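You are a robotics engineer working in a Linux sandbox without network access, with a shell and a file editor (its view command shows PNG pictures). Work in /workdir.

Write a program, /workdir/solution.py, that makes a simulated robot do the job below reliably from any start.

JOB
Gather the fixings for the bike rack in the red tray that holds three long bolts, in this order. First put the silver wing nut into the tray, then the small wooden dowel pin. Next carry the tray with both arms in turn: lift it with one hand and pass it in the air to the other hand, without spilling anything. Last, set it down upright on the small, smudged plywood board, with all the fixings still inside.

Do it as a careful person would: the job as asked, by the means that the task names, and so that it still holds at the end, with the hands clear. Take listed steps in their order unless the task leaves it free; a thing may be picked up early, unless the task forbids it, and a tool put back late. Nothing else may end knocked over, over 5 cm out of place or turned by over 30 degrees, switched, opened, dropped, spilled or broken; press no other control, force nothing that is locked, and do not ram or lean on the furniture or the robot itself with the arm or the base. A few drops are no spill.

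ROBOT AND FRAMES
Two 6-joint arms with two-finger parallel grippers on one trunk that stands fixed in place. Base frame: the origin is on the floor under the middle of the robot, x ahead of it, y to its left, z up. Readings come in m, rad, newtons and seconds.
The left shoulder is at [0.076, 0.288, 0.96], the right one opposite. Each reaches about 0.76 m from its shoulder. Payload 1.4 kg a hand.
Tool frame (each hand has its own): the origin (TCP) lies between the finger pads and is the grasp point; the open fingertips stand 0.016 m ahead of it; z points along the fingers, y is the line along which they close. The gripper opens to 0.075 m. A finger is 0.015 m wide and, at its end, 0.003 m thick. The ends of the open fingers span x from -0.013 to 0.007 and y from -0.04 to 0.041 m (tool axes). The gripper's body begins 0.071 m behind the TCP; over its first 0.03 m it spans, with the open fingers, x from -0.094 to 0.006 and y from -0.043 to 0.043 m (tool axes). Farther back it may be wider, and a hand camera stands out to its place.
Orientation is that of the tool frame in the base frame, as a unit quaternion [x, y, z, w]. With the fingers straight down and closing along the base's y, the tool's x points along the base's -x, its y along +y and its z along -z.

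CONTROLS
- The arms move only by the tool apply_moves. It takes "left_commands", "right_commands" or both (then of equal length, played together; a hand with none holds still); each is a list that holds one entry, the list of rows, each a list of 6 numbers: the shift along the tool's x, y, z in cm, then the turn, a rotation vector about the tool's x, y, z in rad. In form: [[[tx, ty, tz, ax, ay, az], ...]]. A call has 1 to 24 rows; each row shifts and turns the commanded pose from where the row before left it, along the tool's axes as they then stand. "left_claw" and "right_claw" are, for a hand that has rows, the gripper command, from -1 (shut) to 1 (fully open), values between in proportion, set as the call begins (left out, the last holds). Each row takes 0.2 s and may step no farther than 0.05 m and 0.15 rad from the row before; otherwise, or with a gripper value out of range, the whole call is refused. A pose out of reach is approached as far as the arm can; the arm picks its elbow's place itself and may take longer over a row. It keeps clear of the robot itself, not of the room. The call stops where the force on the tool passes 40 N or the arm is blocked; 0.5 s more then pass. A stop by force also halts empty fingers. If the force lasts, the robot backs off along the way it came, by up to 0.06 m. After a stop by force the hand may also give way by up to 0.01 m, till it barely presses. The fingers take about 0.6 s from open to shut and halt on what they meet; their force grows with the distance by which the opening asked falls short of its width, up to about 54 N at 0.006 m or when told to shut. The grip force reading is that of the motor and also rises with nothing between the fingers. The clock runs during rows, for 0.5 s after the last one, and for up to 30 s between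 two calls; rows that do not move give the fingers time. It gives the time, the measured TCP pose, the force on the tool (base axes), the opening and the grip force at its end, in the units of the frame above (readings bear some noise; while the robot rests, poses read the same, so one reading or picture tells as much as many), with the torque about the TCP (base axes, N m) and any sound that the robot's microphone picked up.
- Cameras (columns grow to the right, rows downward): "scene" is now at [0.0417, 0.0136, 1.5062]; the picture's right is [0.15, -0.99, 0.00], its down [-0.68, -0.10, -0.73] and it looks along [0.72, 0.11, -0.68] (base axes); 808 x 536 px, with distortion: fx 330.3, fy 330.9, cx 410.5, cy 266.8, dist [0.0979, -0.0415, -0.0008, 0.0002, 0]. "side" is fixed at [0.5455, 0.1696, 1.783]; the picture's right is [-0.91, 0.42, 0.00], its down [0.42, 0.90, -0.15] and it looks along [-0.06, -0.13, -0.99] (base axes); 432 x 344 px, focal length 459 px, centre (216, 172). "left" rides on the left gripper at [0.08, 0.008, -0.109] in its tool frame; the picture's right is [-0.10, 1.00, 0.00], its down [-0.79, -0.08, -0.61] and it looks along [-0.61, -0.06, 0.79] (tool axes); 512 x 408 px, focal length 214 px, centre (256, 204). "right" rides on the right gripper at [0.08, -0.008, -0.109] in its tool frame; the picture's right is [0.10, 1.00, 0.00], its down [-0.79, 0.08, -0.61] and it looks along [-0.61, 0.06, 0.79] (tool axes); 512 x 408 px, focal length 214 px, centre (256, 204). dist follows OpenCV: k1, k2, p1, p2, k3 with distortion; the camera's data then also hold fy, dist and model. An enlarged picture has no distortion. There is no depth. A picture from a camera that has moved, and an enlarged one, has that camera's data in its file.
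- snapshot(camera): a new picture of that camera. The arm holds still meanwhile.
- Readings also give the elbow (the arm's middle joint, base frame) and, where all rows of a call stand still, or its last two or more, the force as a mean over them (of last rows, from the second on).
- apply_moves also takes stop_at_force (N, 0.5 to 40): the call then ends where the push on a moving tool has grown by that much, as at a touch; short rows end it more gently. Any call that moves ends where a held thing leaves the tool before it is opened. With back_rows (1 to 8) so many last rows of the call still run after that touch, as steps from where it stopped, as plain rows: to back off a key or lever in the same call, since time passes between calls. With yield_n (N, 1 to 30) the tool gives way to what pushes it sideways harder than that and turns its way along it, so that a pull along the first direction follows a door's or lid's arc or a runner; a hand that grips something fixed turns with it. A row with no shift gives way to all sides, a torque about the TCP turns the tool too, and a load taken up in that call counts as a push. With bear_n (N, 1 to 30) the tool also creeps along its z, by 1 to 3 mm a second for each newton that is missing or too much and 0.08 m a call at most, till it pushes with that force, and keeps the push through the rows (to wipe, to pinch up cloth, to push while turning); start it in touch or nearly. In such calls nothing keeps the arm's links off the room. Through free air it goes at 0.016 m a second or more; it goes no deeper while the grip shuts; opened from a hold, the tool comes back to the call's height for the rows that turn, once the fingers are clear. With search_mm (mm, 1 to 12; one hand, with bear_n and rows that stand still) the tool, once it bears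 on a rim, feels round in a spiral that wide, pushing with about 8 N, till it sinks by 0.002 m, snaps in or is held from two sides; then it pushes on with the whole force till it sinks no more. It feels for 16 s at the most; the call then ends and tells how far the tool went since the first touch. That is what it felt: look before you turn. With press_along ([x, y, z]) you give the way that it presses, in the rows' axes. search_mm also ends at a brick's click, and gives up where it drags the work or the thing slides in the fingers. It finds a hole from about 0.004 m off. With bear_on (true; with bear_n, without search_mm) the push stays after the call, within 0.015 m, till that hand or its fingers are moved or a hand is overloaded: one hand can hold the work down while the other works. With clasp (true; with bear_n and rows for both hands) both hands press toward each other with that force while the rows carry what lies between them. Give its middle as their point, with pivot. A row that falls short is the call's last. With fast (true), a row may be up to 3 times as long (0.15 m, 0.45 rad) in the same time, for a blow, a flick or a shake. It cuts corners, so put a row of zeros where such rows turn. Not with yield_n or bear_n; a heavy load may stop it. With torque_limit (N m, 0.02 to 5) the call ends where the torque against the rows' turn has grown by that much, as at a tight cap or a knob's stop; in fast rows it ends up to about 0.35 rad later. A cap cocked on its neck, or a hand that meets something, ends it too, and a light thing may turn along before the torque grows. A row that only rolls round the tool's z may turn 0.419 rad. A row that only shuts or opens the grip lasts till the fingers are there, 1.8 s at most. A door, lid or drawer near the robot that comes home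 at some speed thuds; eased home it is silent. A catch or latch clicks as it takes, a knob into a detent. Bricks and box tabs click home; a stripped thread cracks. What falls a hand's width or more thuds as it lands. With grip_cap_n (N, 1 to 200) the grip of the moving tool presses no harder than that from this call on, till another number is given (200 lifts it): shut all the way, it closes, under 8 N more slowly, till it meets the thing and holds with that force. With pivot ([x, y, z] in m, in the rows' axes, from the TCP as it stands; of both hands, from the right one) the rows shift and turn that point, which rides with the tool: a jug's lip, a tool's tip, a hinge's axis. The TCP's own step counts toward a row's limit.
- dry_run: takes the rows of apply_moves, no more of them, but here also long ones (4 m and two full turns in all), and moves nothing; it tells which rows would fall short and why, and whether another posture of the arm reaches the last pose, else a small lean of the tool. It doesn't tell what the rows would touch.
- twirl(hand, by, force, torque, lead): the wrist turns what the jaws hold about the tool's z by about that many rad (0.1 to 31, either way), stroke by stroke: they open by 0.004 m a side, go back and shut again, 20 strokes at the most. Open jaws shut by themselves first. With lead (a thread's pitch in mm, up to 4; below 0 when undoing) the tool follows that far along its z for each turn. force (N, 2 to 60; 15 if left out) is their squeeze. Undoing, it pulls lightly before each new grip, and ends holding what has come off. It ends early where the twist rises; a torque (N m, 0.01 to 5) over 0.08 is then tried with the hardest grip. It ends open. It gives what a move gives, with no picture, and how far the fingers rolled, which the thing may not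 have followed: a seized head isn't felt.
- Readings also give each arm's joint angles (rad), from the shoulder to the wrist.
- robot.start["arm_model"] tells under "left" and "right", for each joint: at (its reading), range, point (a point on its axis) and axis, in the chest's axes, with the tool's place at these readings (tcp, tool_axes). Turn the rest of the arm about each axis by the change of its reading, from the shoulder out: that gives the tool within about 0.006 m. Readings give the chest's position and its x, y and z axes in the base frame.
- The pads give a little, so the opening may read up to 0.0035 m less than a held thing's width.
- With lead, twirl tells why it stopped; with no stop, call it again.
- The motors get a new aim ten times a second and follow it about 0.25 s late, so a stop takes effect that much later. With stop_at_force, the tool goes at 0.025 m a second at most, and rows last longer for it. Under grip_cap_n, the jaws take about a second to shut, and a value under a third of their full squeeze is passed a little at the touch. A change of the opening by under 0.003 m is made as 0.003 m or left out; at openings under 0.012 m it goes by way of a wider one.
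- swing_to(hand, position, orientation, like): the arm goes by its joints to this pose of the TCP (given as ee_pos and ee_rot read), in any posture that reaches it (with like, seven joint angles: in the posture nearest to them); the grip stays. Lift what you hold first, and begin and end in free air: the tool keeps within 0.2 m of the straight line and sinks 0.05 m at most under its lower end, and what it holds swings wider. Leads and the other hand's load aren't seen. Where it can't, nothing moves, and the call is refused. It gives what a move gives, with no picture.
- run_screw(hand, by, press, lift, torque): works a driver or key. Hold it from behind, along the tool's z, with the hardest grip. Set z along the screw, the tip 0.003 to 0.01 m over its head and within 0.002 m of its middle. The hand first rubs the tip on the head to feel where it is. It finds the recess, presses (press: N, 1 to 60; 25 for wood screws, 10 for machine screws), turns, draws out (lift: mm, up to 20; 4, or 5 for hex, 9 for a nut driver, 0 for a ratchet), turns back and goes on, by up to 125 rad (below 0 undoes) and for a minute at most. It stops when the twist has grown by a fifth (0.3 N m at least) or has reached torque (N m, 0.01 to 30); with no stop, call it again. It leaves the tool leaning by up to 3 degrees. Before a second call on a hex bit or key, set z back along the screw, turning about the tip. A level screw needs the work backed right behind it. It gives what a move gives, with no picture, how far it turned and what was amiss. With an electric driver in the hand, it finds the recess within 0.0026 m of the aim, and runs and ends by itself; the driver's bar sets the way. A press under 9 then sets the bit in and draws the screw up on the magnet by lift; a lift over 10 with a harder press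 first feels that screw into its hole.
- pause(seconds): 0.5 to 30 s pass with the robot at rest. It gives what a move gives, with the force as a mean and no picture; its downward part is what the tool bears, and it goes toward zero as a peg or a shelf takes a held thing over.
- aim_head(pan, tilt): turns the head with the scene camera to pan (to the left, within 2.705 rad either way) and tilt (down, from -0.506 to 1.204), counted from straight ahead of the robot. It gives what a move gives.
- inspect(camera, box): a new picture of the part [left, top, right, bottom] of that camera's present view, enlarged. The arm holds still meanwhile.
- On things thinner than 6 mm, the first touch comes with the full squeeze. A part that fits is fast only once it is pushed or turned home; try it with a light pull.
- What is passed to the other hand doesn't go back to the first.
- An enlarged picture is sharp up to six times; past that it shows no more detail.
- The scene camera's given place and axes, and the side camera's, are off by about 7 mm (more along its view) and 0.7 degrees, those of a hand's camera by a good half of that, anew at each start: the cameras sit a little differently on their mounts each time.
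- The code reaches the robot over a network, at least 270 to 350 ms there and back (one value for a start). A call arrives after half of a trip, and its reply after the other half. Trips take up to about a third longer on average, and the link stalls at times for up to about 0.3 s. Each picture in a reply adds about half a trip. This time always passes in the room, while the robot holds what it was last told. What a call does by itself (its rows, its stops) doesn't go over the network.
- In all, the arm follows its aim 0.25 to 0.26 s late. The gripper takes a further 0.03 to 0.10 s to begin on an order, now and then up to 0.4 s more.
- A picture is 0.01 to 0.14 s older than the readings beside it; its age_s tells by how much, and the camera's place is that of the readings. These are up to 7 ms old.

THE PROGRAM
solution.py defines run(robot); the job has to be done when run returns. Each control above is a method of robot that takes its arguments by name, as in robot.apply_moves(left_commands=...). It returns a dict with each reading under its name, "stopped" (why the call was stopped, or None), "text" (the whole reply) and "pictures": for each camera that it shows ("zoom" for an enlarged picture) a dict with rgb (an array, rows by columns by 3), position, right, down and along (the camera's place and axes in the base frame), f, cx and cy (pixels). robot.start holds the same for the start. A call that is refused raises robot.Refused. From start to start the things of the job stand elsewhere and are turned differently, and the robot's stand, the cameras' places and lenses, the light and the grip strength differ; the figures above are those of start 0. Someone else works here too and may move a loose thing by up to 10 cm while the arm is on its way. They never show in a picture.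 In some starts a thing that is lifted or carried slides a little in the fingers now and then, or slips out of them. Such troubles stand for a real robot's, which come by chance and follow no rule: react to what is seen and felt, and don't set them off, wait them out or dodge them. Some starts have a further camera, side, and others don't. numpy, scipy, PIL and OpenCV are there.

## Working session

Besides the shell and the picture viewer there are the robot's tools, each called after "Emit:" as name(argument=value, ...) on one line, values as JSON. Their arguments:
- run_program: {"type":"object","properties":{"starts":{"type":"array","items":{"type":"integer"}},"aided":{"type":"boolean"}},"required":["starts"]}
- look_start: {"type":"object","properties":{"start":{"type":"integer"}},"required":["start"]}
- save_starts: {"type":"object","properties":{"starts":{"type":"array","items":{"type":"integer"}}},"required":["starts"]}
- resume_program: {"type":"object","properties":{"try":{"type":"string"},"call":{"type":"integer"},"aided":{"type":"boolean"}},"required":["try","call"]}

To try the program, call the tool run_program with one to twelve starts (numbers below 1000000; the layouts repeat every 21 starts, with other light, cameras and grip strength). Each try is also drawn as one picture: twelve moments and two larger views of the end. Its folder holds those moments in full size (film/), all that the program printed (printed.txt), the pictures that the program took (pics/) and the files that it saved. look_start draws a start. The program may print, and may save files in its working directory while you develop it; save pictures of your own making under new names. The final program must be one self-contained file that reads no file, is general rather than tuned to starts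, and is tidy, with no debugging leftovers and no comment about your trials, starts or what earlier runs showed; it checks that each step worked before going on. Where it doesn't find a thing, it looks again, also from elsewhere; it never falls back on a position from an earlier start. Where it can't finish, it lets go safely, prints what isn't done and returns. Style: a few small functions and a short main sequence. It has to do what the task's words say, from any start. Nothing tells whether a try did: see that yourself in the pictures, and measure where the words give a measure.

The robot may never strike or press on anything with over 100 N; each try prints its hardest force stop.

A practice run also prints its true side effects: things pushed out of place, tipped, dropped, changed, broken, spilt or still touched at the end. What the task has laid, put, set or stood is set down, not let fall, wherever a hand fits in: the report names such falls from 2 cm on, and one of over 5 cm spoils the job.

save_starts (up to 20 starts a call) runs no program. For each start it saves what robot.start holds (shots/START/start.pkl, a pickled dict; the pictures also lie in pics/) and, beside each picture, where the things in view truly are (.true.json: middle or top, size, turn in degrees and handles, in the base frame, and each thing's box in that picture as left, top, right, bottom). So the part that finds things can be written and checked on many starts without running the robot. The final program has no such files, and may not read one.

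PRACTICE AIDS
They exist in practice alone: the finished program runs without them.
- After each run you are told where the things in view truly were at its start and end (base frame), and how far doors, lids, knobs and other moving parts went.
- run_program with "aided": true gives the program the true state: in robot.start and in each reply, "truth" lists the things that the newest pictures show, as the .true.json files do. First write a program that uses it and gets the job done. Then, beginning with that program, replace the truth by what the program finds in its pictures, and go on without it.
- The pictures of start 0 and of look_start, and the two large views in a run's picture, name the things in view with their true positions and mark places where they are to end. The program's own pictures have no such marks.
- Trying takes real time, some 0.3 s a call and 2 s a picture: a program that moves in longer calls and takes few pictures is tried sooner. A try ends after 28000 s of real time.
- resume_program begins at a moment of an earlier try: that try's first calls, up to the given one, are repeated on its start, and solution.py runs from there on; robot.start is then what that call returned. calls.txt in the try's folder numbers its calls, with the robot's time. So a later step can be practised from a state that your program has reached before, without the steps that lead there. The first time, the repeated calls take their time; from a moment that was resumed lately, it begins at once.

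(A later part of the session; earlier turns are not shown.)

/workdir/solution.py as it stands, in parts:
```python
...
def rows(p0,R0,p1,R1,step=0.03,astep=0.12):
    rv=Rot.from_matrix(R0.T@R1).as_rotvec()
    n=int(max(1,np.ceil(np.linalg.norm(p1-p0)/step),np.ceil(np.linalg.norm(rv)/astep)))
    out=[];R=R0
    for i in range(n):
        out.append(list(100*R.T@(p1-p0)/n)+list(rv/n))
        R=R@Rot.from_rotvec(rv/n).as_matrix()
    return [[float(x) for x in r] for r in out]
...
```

View /workdir/view/a.png

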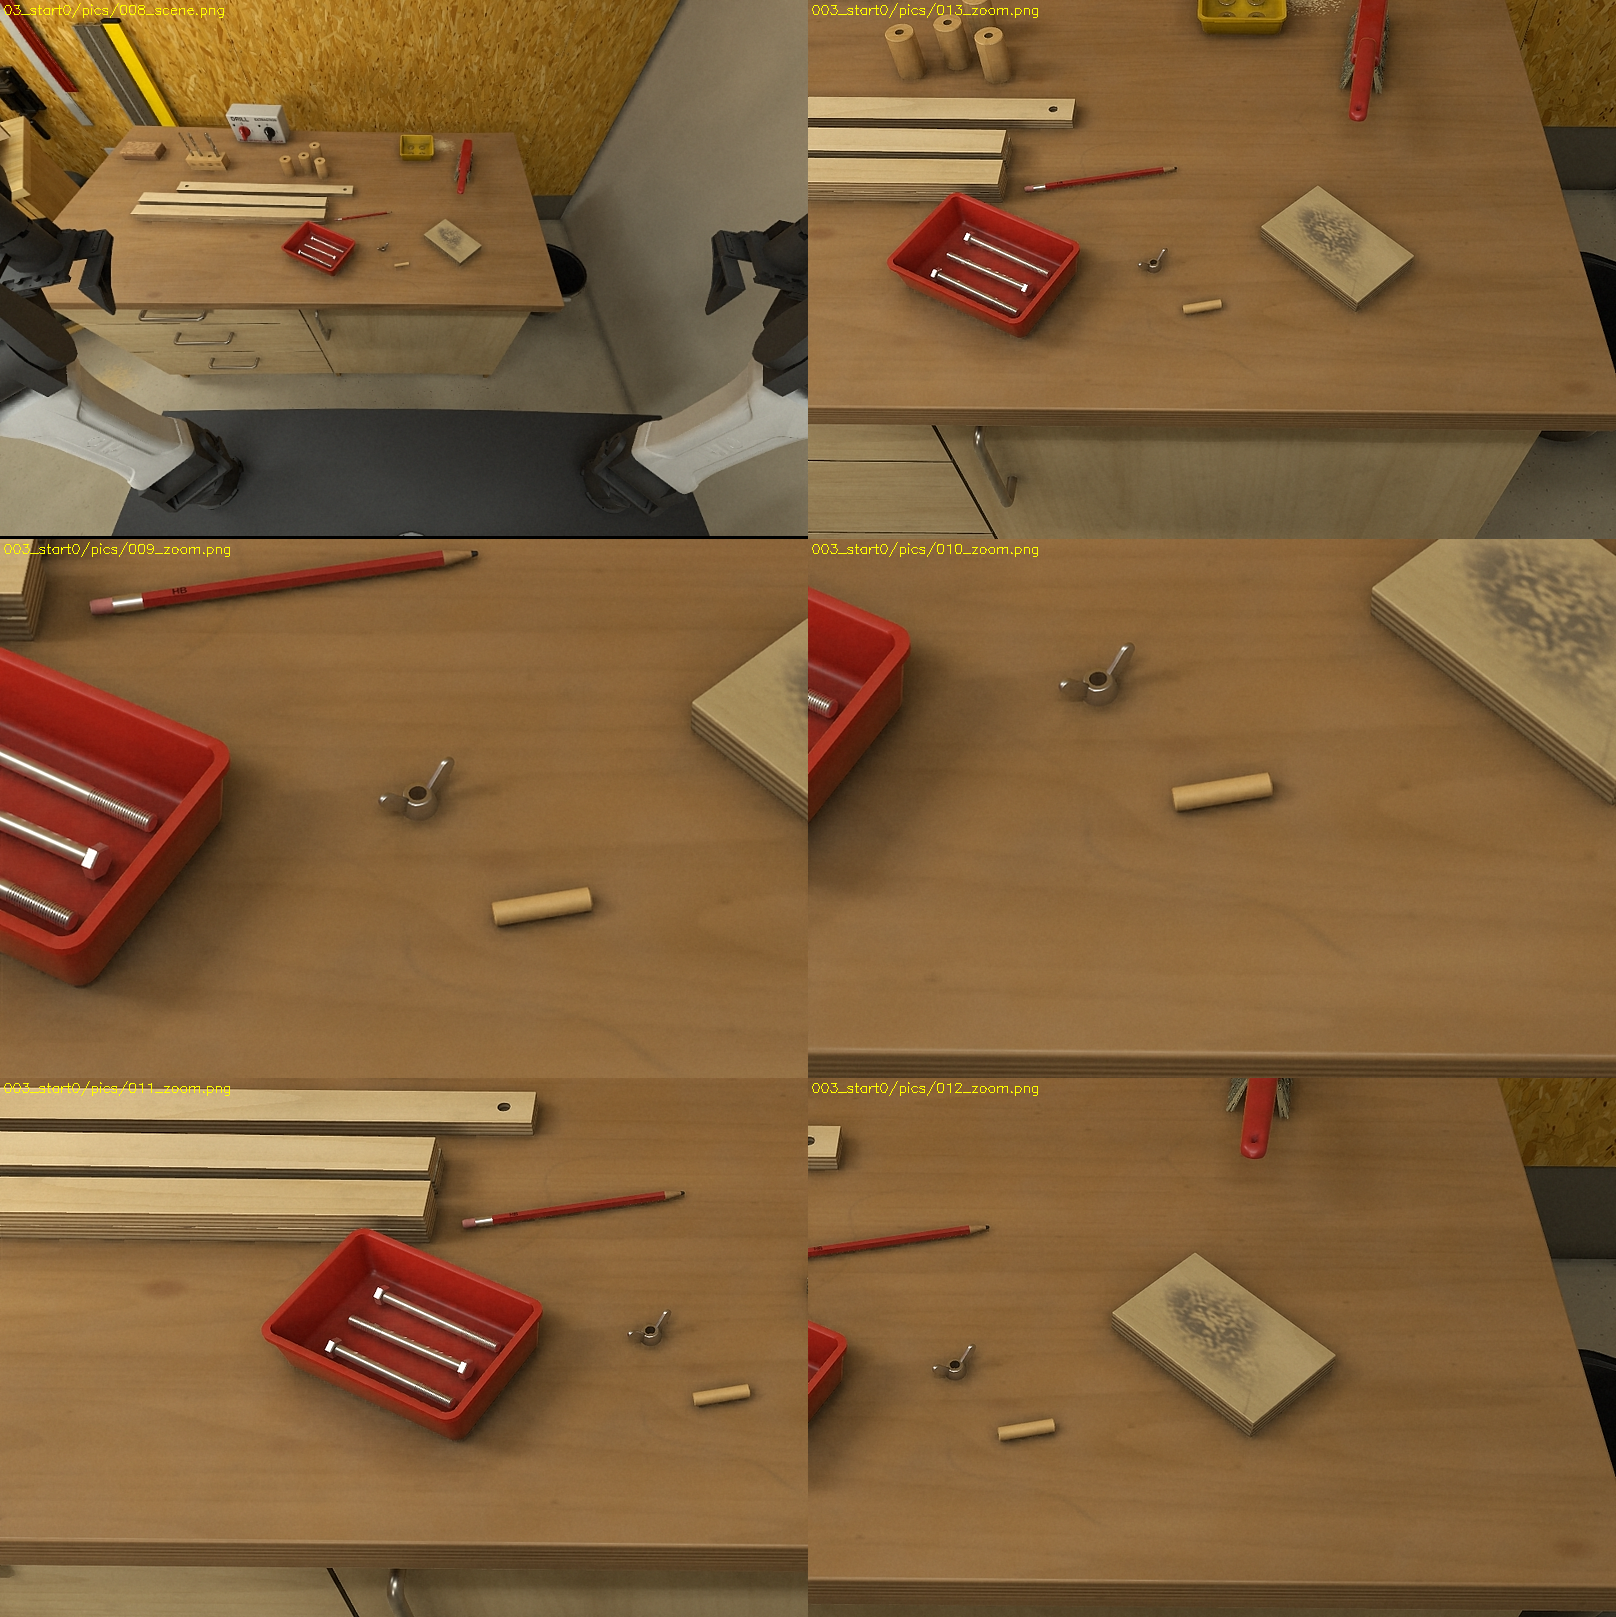

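View /workdir/view/b.png

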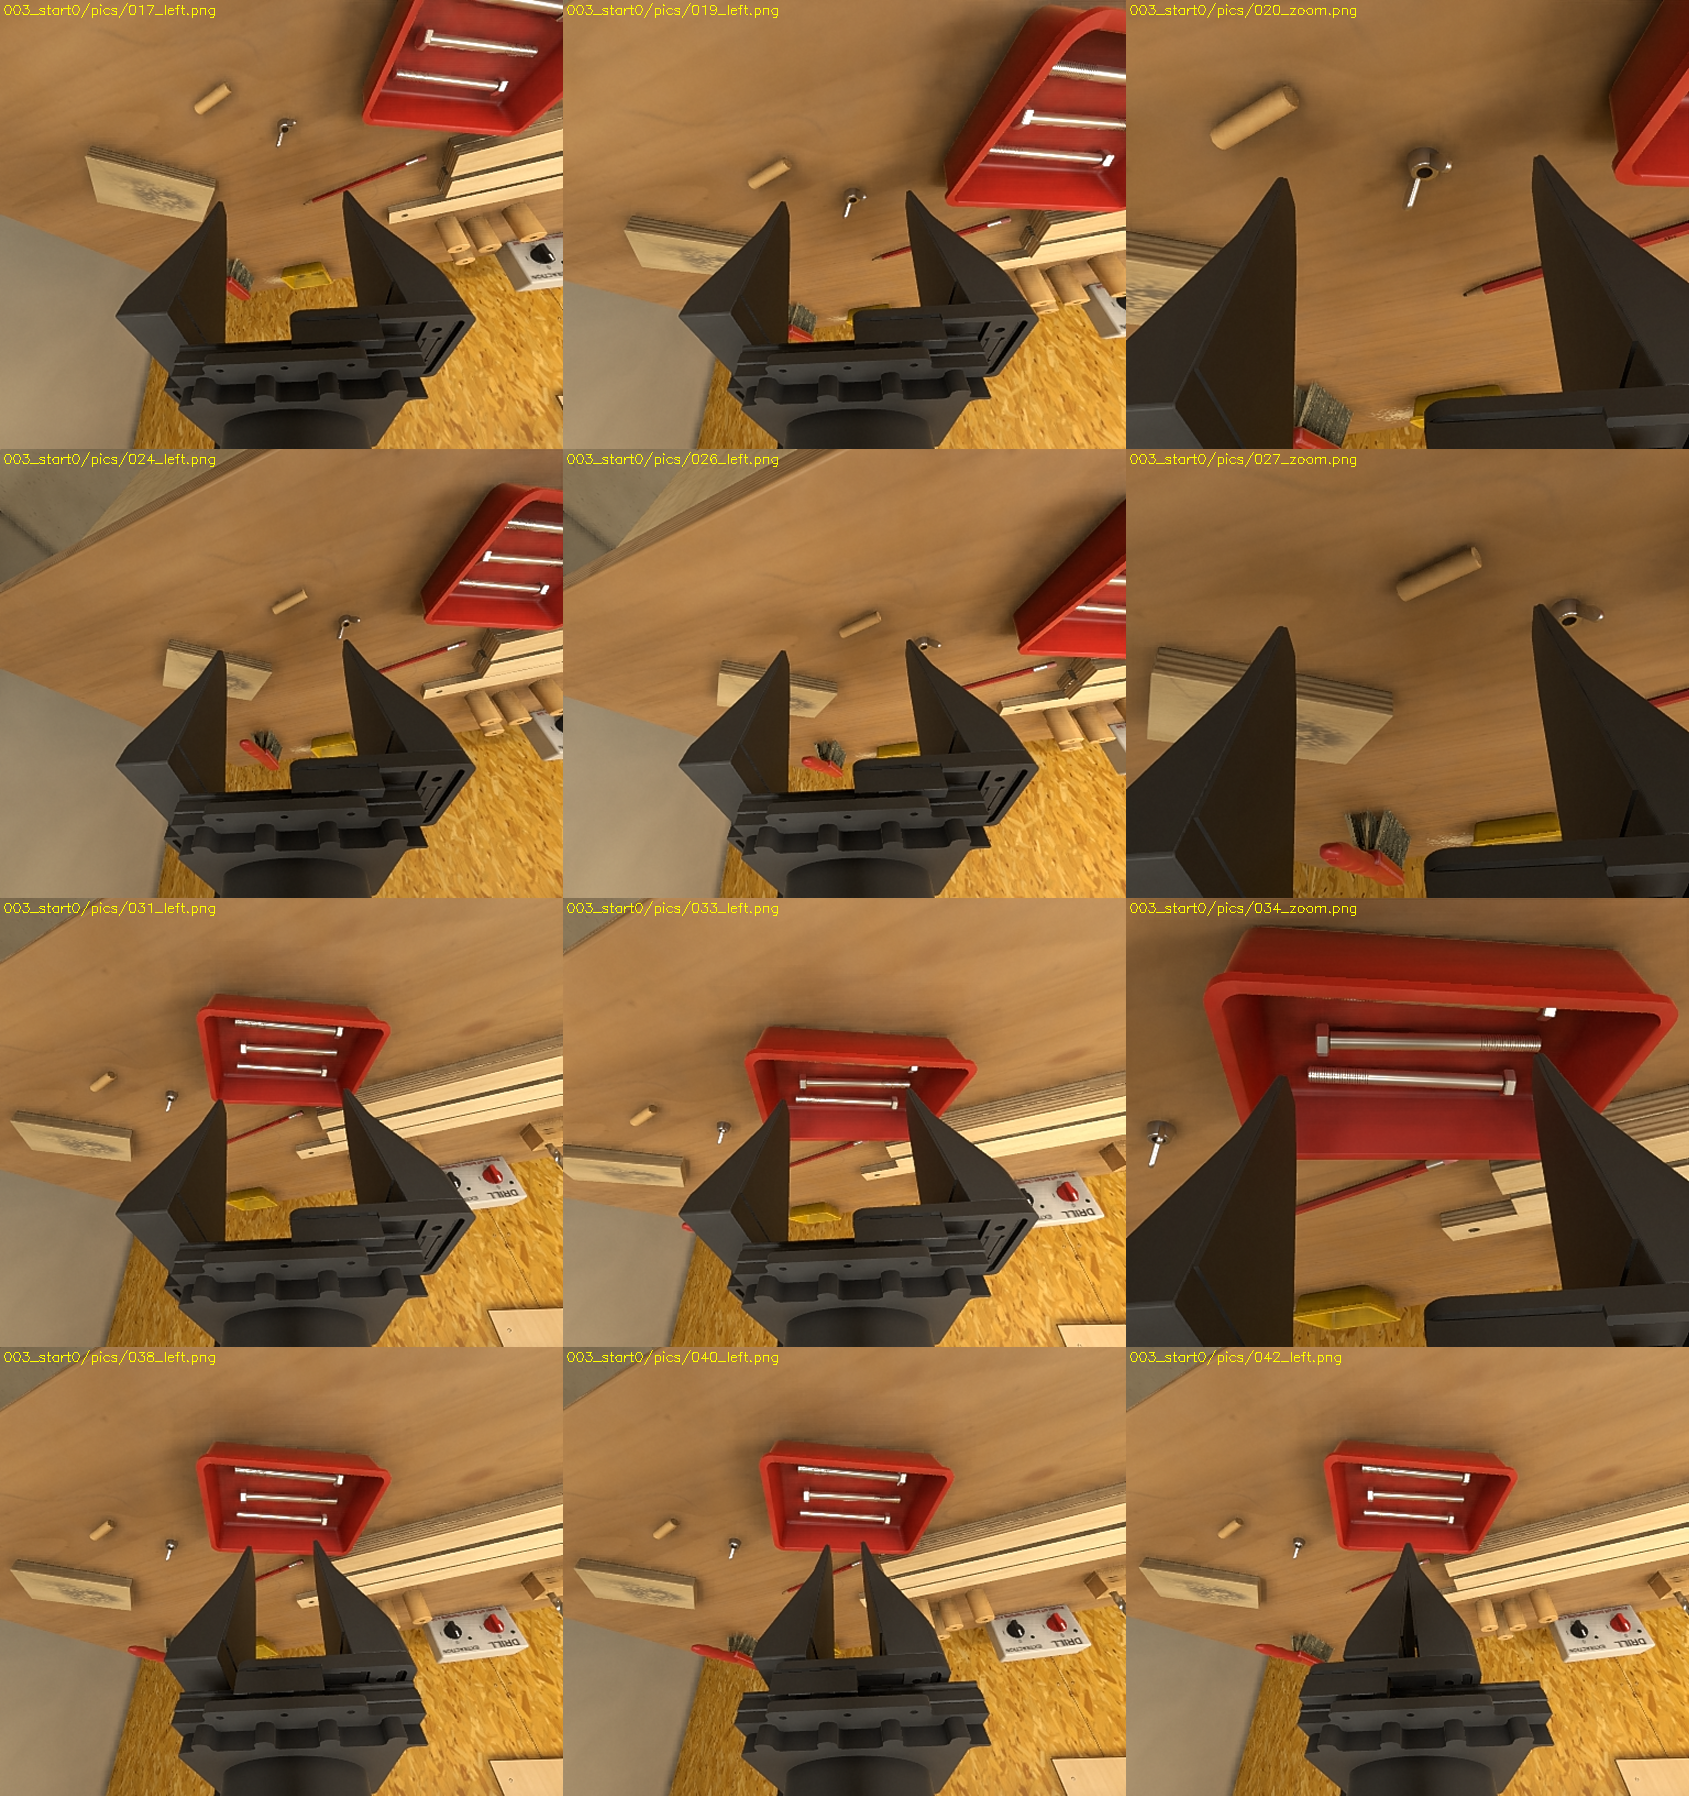

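```bash
cd /workdir; mkdir -p dev; cat > dev/kin.py <<'E'
import numpy as np
from scipy.spatial.transform import Rotation

UP = np.array([0.0, 0.0, 1.0])
JOINTS = [0, 1, 3, 4, 5, 6]


def unit(v):
    return v / np.linalg.norm(v, axis=-1, keepdims=True)


def dot(a, b):
    return np.sum(a * b, axis=-1)


def wrap(angle, period=2 * np.pi):
    return (angle + period / 2) % period - period / 2


def turn(vector):
    """Rotation matrices of rotation vectors."""
    vector = np.asarray(vector, float)
    return Rotation.from_rotvec(vector.reshape(-1, 3)).as_matrix().reshape(vector.shape + (3,))


def frame(position=(0, 0, 0), axes=np.eye(3)):
    position, axes = np.asarray(position, float), np.asarray(axes, float)
    pose = np.zeros(np.broadcast_shapes(position.shape[:-1], axes.shape[:-2]) + (4, 4))
    pose[..., :3, :3], pose[..., :3, 3], pose[..., 3, 3] = axes, position, 1
    return pose


def angle_about(axis, a, b):
    return np.arctan2(dot(axis, np.cross(a, b)), dot(a, b) - dot(a, axis) * dot(b, axis))


class Chain:
    """Closed-form kinematics of one arm."""

    def __init__(self, model, chest):
        self.rest = np.array(model["at"])[JOINTS]
        self.limits = np.array(model["range"])[JOINTS]
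        self.points = np.array(model["point"])[JOINTS] + chest
        self.axes = unit(np.array(model["axis"])[JOINTS])
        self.tool = frame(np.array(model["tcp"]) + chest,
                          Rotation.from_matrix(np.array(model["tool_axes"]).T).as_matrix())
        self.wrist = self.points[5] + self.axes[5] * dot(self.points[4] - self.points[5], self.axes[5])

    def links(self, joints):
        moved, out = np.eye(4), []
        for axis, point, change in zip(self.axes, self.points, np.moveaxis(joints - self.rest, -1, 0)):
            axes = turn(change[..., None] * axis)
            moved = moved @ frame(point - axes @ point, axes)
            out.append(moved)
        return out

    def pose(self, joints):
        return self.links(joints)[-1] @ self.tool

    def solve(self, pose):
        """Joint angles for tool poses, and their least distance from a limit or from full stretch."""
        moved = pose @ np.linalg.inv(self.tool)
        axes = moved[..., :3, :3]
        wrist = axes @ self.wrist + moved[..., :3, 3] - self.points[0]
        ahead = np.cross(self.axes[1], UP)
        q1 = angle_about(self.axes[0], ahead, wrist)
        first = turn(q1[..., None] * self.axes[0])
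        pitch_axis, roll_axis = first @ self.axes[1], axes @ self.axes[5]
        side = np.sign(dot(np.cross(self.axes[1], self.axes[5]), self.axes[4]))
        yaw_axis = side * unit(np.cross(pitch_axis, roll_axis))
        pitch = angle_about(pitch_axis, first @ self.axes[4], yaw_axis)
        q5 = angle_about(yaw_axis, turn(pitch[..., None] * pitch_axis) @ first @ self.axes[5], roll_axis)
        q6 = angle_about(roll_axis, yaw_axis, axes @ self.axes[4])
        shoulder, elbow, fourth, centre = (complex(dot(p - self.points[0], ahead), p[2] - self.points[0, 2])
                                           for p in (*self.points[1:4], self.wrist))
        goal = np.hypot(wrist[..., 0], wrist[..., 1]) + 1j * wrist[..., 2]
        goal = goal - (centre - fourth) * np.exp(-1j * pitch) - shoulder
        upper, fore = elbow - shoulder, fourth - elbow
        cosine = (abs(goal) ** 2 - abs(upper) ** 2 - abs(fore) ** 2) / (2 * abs(upper * fore))
        bend = np.arccos(np.clip(cosine, -1, 1))
        q2 = np.angle(upper * (abs(upper) + abs(fore) * np.exp(-1j * bend)) / goal)
        q3 = bend + np.angle(fore / upper)
        joints = self.rest + np.stack([q1, q2, q3, pitch - q2 - q3, q5, q6], -1)
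        joints[..., 5] = wrap(joints[..., 5])
        room = np.minimum(joints - self.limits[:, 0], self.limits[:, 1] - joints).min(-1)
        return joints, np.minimum(room, 8 * (abs(upper) + abs(fore) - abs(goal)))


def hand_axes(yaw, lean=0.0, roll=0.0):
    """Fingers down with the camera behind, seen along yaw; leaned forward, then rolled about that heading."""
    yaw, lean, roll = np.broadcast_arrays(*(np.asarray(a, float)[..., None] for a in (yaw, lean, roll)))
    return turn(yaw * UP) @ turn(roll * [1, 0, 0]) @ turn(lean * [0, -1, 0]) @ np.diag([-1.0, 1.0, -1.0])
E
cat > tools/t_kin.py <<'E'
import sys; sys.path.insert(0,'dev')
from kin import *
import pickle,json,glob
d=pickle.load(open('shots/0/start.pkl','rb'))
C={h:Chain(d['arm_model'][h],np.array([0,0,.96])) for h in('left','right')}
rng=np.random.default_rng(0)
for h in C:
    c=C[h]; q=c.limits[:,0]+(c.limits[:,1]-c.limits[:,0])*rng.uniform(.1,.9,(2000,6)); q[:,0]*=.3; q[:,1]=rng.uniform(0,1.2,2000); q[:,2]=rng.uniform(.3,2,2000)
    P=c.pose(q); q2,m=c.solve(P); print(h,np.percentile(np.abs(q2-q).max(1),[50,90,99]), np.percentile(np.abs(c.pose(q2)-P).max((1,2)),[50,90,99]))
print(C['left'].pose(np.array([0.08, 0.696, 1.194, 0.942, 1.506, -0.178]))[:3,3], [0.5309, 0.2594, 0.9004])
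print(C['right'].pose(np.array([-0.696, 0.234, 1.37, 1.525, 1.574, -0.41]))[:3,3], [0.2712, -0.5007, 1.0282])
for s in range(21):
    T={}
    for f in glob.glob(f'shots/{s}/pics/*.true.json'):
        for t in json.load(open(f))['things']: T[t['name']]=t
    line=f'{s:2d} '
    for n in('wing nut','dowel pin'):
        t=T[n]
        for h in C:
            g=np.array(np.meshgrid([0,180],np.arange(-30,31,5),np.arange(0,46,5),np.arange(-30,31,2.5))).reshape(4,-1)
            R=hand_axes(np.radians(t['yaw']+g[0]+g[1]),np.radians(g[2]),np.radians(g[3]))
            p=np.array([*t['centre'][:2],0.764])-R[...,2]*0.016
            ok=np.minimum(C[h].solve(frame(p,R))[1],C[h].solve(frame(p+[0,0,.06],R))[1])>0.1
            cost=(g[1]/20)**2+(g[2]/35)**2+(g[3]/8)**2+1e3*~ok
            k=cost.argmin()
            line+=f' | {n[:4]} {h[0]} '+(f'dyaw {g[1,k]:3.0f} lean {g[2,k]:2.0f} roll {g[3,k]:5.1f}' if ok[k] else ' '*27)
    print(line)
E
python3 tools/t_kin.py
```

```text
left [1.36109021e-04 4.55372545e-04 6.28326690e+00] [9.26608483e-05 1.43468092e-04 1.63136936e-04]
right [1.04966885e-04 4.25224616e-04 6.28329000e+00] [3.95015204e-05 4.40271837e-05 4.43947403e-05]
[0.53106742 0.25927919 0.9004302 ] [0.5309, 0.2594, 0.9004]
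[ 0.2714759  -0.50028331  1.02797712] [0.2712, -0.5007, 1.0282]
 0  | wing l dyaw   0 lean 30 roll   0.0 | wing r dyaw  30 lean 45 roll  22.5 | dowe l dyaw   0 lean 25 roll   2.5 | dowe r dyaw -10 lean 40 roll  -5.0
 1  | wing l dyaw  20 lean 30 roll   7.5 | wing r dyaw  -5 lean 20 roll   0.0 | dowe l dyaw   0 lean  0 roll   0.0 | dowe r dyaw   0 lean 45 roll   0.0
 2  | wing l dyaw   0 lean 30 roll   0.0 | wing r dyaw   0 lean 35 roll   0.0 | dowe l dyaw   0 lean 10 roll   0.0 | dowe r                            
 3  | wing l dyaw   0 lean 30 roll   0.0 | wing r dyaw   0 lean  0 roll  -7.5 | dowe l dyaw   0 lean 10 roll  -2.5 | dowe r dyaw   0 lean  5 roll   0.0
 4  | wing l dyaw   0 lean 30 roll   0.0 | wing r dyaw   5 lean  0 roll  -7.5 | dowe l dyaw   0 lean  0 roll   0.0 | dowe r dyaw   0 lean 40 roll   0.0
 5  | wing l dyaw   0 lean  0 roll   0.0 | wing r dyaw  -5 lean 25 roll  -2.5 | dowe l dyaw   0 lean  0 roll   0.0 | dowe r                            
 6  | wing l dyaw   0 lean 20 roll   2.5 | wing r dyaw -10 lean 35 roll  -5.0 | dowe l dyaw   0 lean  0 roll   0.0 | dowe r dyaw   0 lean 35 roll   0.0
 7  | wing l dyaw   0 lean  0 roll   0.0 | wing r dyaw   0 lean  0 roll   0.0 | dowe l dyaw   0 lean  0 roll   0.0 | dowe r dyaw  20 lean 40 roll   7.5
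 8  | wing l dyaw   0 lean  0 roll   0.0 | wing r dyaw  10 lean 30 roll   2.5 | dowe l dyaw   0 lean 20 roll   2.5 | dowe r dyaw -25 lean 45 roll  -7.5
 9  | wing l dyaw   0 lean 10 roll   2.5 | wing r dyaw -30 lean 45 roll -10.0 | dowe l dyaw   0 lean  0 roll   0.0 | dowe r dyaw -30 lean 45 roll -17.5
10  | wing l dyaw   0 lean 15 roll   0.0 | wing r dyaw   0 lean  0 roll   0.0 | dowe l dyaw   0 lean  0 roll   0.0 | dowe r dyaw -10 lean 45 roll  -2.5
11  | wing l dyaw   0 lean  0 roll   2.5 | wing r dyaw   0 lean 40 roll   0.0 | dowe l dyaw   0 lean  0 roll   0.0 | dowe r dyaw   0 lean 30 roll  -2.5
12  | wing l dyaw   0 lean 30 roll   0.0 | wing r dyaw   0 lean 25 roll   0.0 | dowe l dyaw   0 lean  0 roll   0.0 | dowe r dyaw  30 lean 45 roll  20.0
13  | wing l dyaw   0 lean  0 roll   0.0 | wing r dyaw   0 lean 10 roll   0.0 | dowe l dyaw   0 lean  0 roll   0.0 | dowe r dyaw  30 lean 45 roll  12.5
14  | wing l dyaw   0 lean 40 roll   0.0 | wing r dyaw  10 lean 30 roll   7.5 | dowe l dyaw   0 lean  0 roll   0.0 | dowe r dyaw  25 lean 45 roll  10.0
15  | wing l dyaw   0 lean  0 roll   0.0 | wing r dyaw   0 lean 20 roll   0.0 | dowe l dyaw   0 lean  0 roll   0.0 | dowe r dyaw   0 lean 45 roll   0.0
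16  | wing l dyaw   0 lean  0 roll   7.5 | wing r dyaw  10 lean 45 roll -20.0 | dowe l dyaw   0 lean  0 roll   0.0 | dowe r dyaw -15 lean 45 roll -12.5
17  | wing l dyaw   0 lean 10 roll   0.0 | wing r dyaw -15 lean 40 roll  -5.0 | dowe l dyaw   0 lean  0 roll   0.0 | dowe r dyaw  15 lean 45 roll  17.5
18  | wing l dyaw   0 lean 20 roll   2.5 | wing r dyaw   0 lean 10 roll   0.0 | dowe l dyaw   0 lean  0 roll   0.0 | dowe r dyaw   0 lean 10 roll   0.0
19  | wing l dyaw   0 lean  0 roll   0.0 | wing r                             | dowe l dyaw   0 lean  0 roll   0.0 | dowe r                            
20  | wing l dyaw   0 lean 15 roll   0.0 | wing r dyaw  15 lean 40 roll   5.0 | dowe l dyaw   0 lean  0 roll   0.0 | dowe r dyaw   0 lean 45 roll   0.0
```

```bash
cd /workdir; cat > dev/probe2.py <<'E'
import pickle
def run(robot):
    r=robot.start
    T={t['name']:t for t in r['truth']}
    C={h:Chain(r['arm_model'][h],np.array(r['chest position'])) for h in('left','right')}
    def meas(r,h): return frame(r[h+'_ee_pos'],Rotation.from_quat(r[h+'_ee_rot']).as_matrix())
    cmd={h:meas(r,h) for h in C}
    log=[]
    def go(h,P,step=0.035,tag='',**k):
        P0=cmd[h]; rv=Rotation.from_matrix(P0[:3,:3].T@P[:3,:3]).as_rotvec(); d=P[:3,3]-P0[:3,3]
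        n=int(max(1,np.ceil(np.linalg.norm(d)/step),np.ceil(np.linalg.norm(rv)/0.13)))
        R=P0[:3,:3];rows=[]
        for i in range(n):
            rows.append([float(x) for x in list(100*R.T@d/n)+list(rv/n)]); R=R@turn(rv/n)
        r=robot.apply_moves(**{h+'_commands':[rows]},**k)
        cmd[h]=P
        q=np.array(r[h+'_joint angles'])[JOINTS]; qc=C[h].solve(P)[0]; q0=C[h].solve(P0)[0]
        M=meas(r,h)
        extra=[l for l in r['text'].split('\n') if 'reach' in l or 'stop' in l or 'clear' in l]
        print(h,tag,'err mm',np.round(1000*(M-P)[:3,3],1),'dq',np.round(1000*(qc-q0)).astype(int),'lag',np.round(1000*(qc-q)).astype(int),r['stopped'],r[h+'_ft_force'],extra)
        log.append(dict(kind='move',hand=h,cmd=P,prev=P0,tag=tag,r={a:b for a,b in r.items() if a not in('pictures','truth')}))
        return r
    def snap(c,tag=''):
        r=robot.snapshot(camera=c); log.append(dict(kind='pic',cam=c,tag=tag,pic=r['pictures'][c],truth=r['truth'])); return r['pictures'][c]
    def zoom(c,box,tag=''):
        r=robot.inspect(camera=c,box=[int(b) for b in box]); log.append(dict(kind='zoom',cam=c,tag=tag,pic=r['pictures']['zoom'],truth=r['truth'])); return r['pictures']['zoom']
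    def proj(cam,P):
        d=np.array(P)-cam['position']; z=d@cam['along']
        return np.array([cam['cx']+cam['f']*(d@cam['right'])/z,cam['cy']+cam['f']*(d@cam['down'])/z])
    park={'left':frame([0.30,0.52,1.0],hand_axes(0.6,0.3)),'right':frame([0.30,-0.52,1.0],hand_axes(-0.6,0.3))}
    for h in C: go(h,park[h],tag='park')
    robot.aim_head(pan=0.0,tilt=0.95)
    cam=snap('scene')
    T.update({t['name']:t for t in log[-1]['truth']})
    a=proj(cam,[0.8,0.45,0.762]); b=proj(cam,[0.35,-0.45,0.762]); c=proj(cam,[0.35,0.45,0.762])
    zoom('scene',[c[0],a[1],b[0],b[1]],'all')
    for n,w in (('wing nut',40),('dowel pin',40),('bolt tray',50),('rough plywood blank',50)):
        u=proj(cam,T[n]['centre']); zoom('scene',[u[0]-w,u[1]-w,u[0]+w,u[1]+w],n)
    rng=np.random.default_rng(int(1e4*abs(r['left_ee_pos'][0])))
    def pick_pose(h,c,hz,rad,dyaw=1.6):
        for _ in range(3000):
            p=np.array([c[0],c[1],0.762+hz])+rng.uniform(-rad,rad,3)*[1,1,0]
            az=np.arctan2(p[1]-C[h].points[0,1],p[0]-0.06)
            P=frame(p,hand_axes(az+rng.uniform(-dyaw,dyaw),rng.uniform(0,0.6),rng.uniform(-.15,.15)))
            rv=Rotation.from_matrix(cmd[h][:3,:3].T@P[:3,:3]).as_rotvec(); t=np.linspace(0.1,1,10)[:,None]
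            path=frame(cmd[h][:3,3]+t*(p-cmd[h][:3,3]),cmd[h][:3,:3]@turn(t*rv))
            if C[h].solve(path)[1].min()>0.08: return P
    for h,names in(('left',['bolt tray']*8+['wing nut']*3+['dowel pin']*3),('right',['rough plywood blank']*6+['wing nut']*2)):
        for cl in(1,-1):
            go(h,cmd[h],**{h+'_claw':cl}); go(h,cmd[h]); snap(h,'fingers')
        go(h,cmd[h],**{h+'_claw':0})
        for n in names:
            P=pick_pose(h,T[n]['centre'],rng.uniform(0.09,0.14),0.04)
            if P is None: continue
            go(h,P,tag=n); snap(h,n)
            if n in('wing nut','dowel pin'):
                u=proj(log[-1]['pic'],T[n]['centre'])
                if 60<u[0]<450 and 50<u[1]<350: zoom(h,[u[0]-60,u[1]-48,u[0]+60,u[1]+48],n)
        # small steps
        for d in([0,0,.005],[0,0,.005],[0,0,.005],[0,0,.005],[0,0,-.005],[0,0,-.005],[0,0,-.005],[0,0,-.005],[0,0,-.005]):
            go(h,frame(d)@cmd[h],tag='small')
        go(h,frame([0,0,.05])@cmd[h]); go(h,park[h],tag='park')
    pickle.dump(dict(log=log,start={a:b for a,b in robot.start.items()},T=T),open('log.pkl','wb'))
E
cat dev/kin.py dev/probe2.py > solution.py
```

```text
(no output)
```

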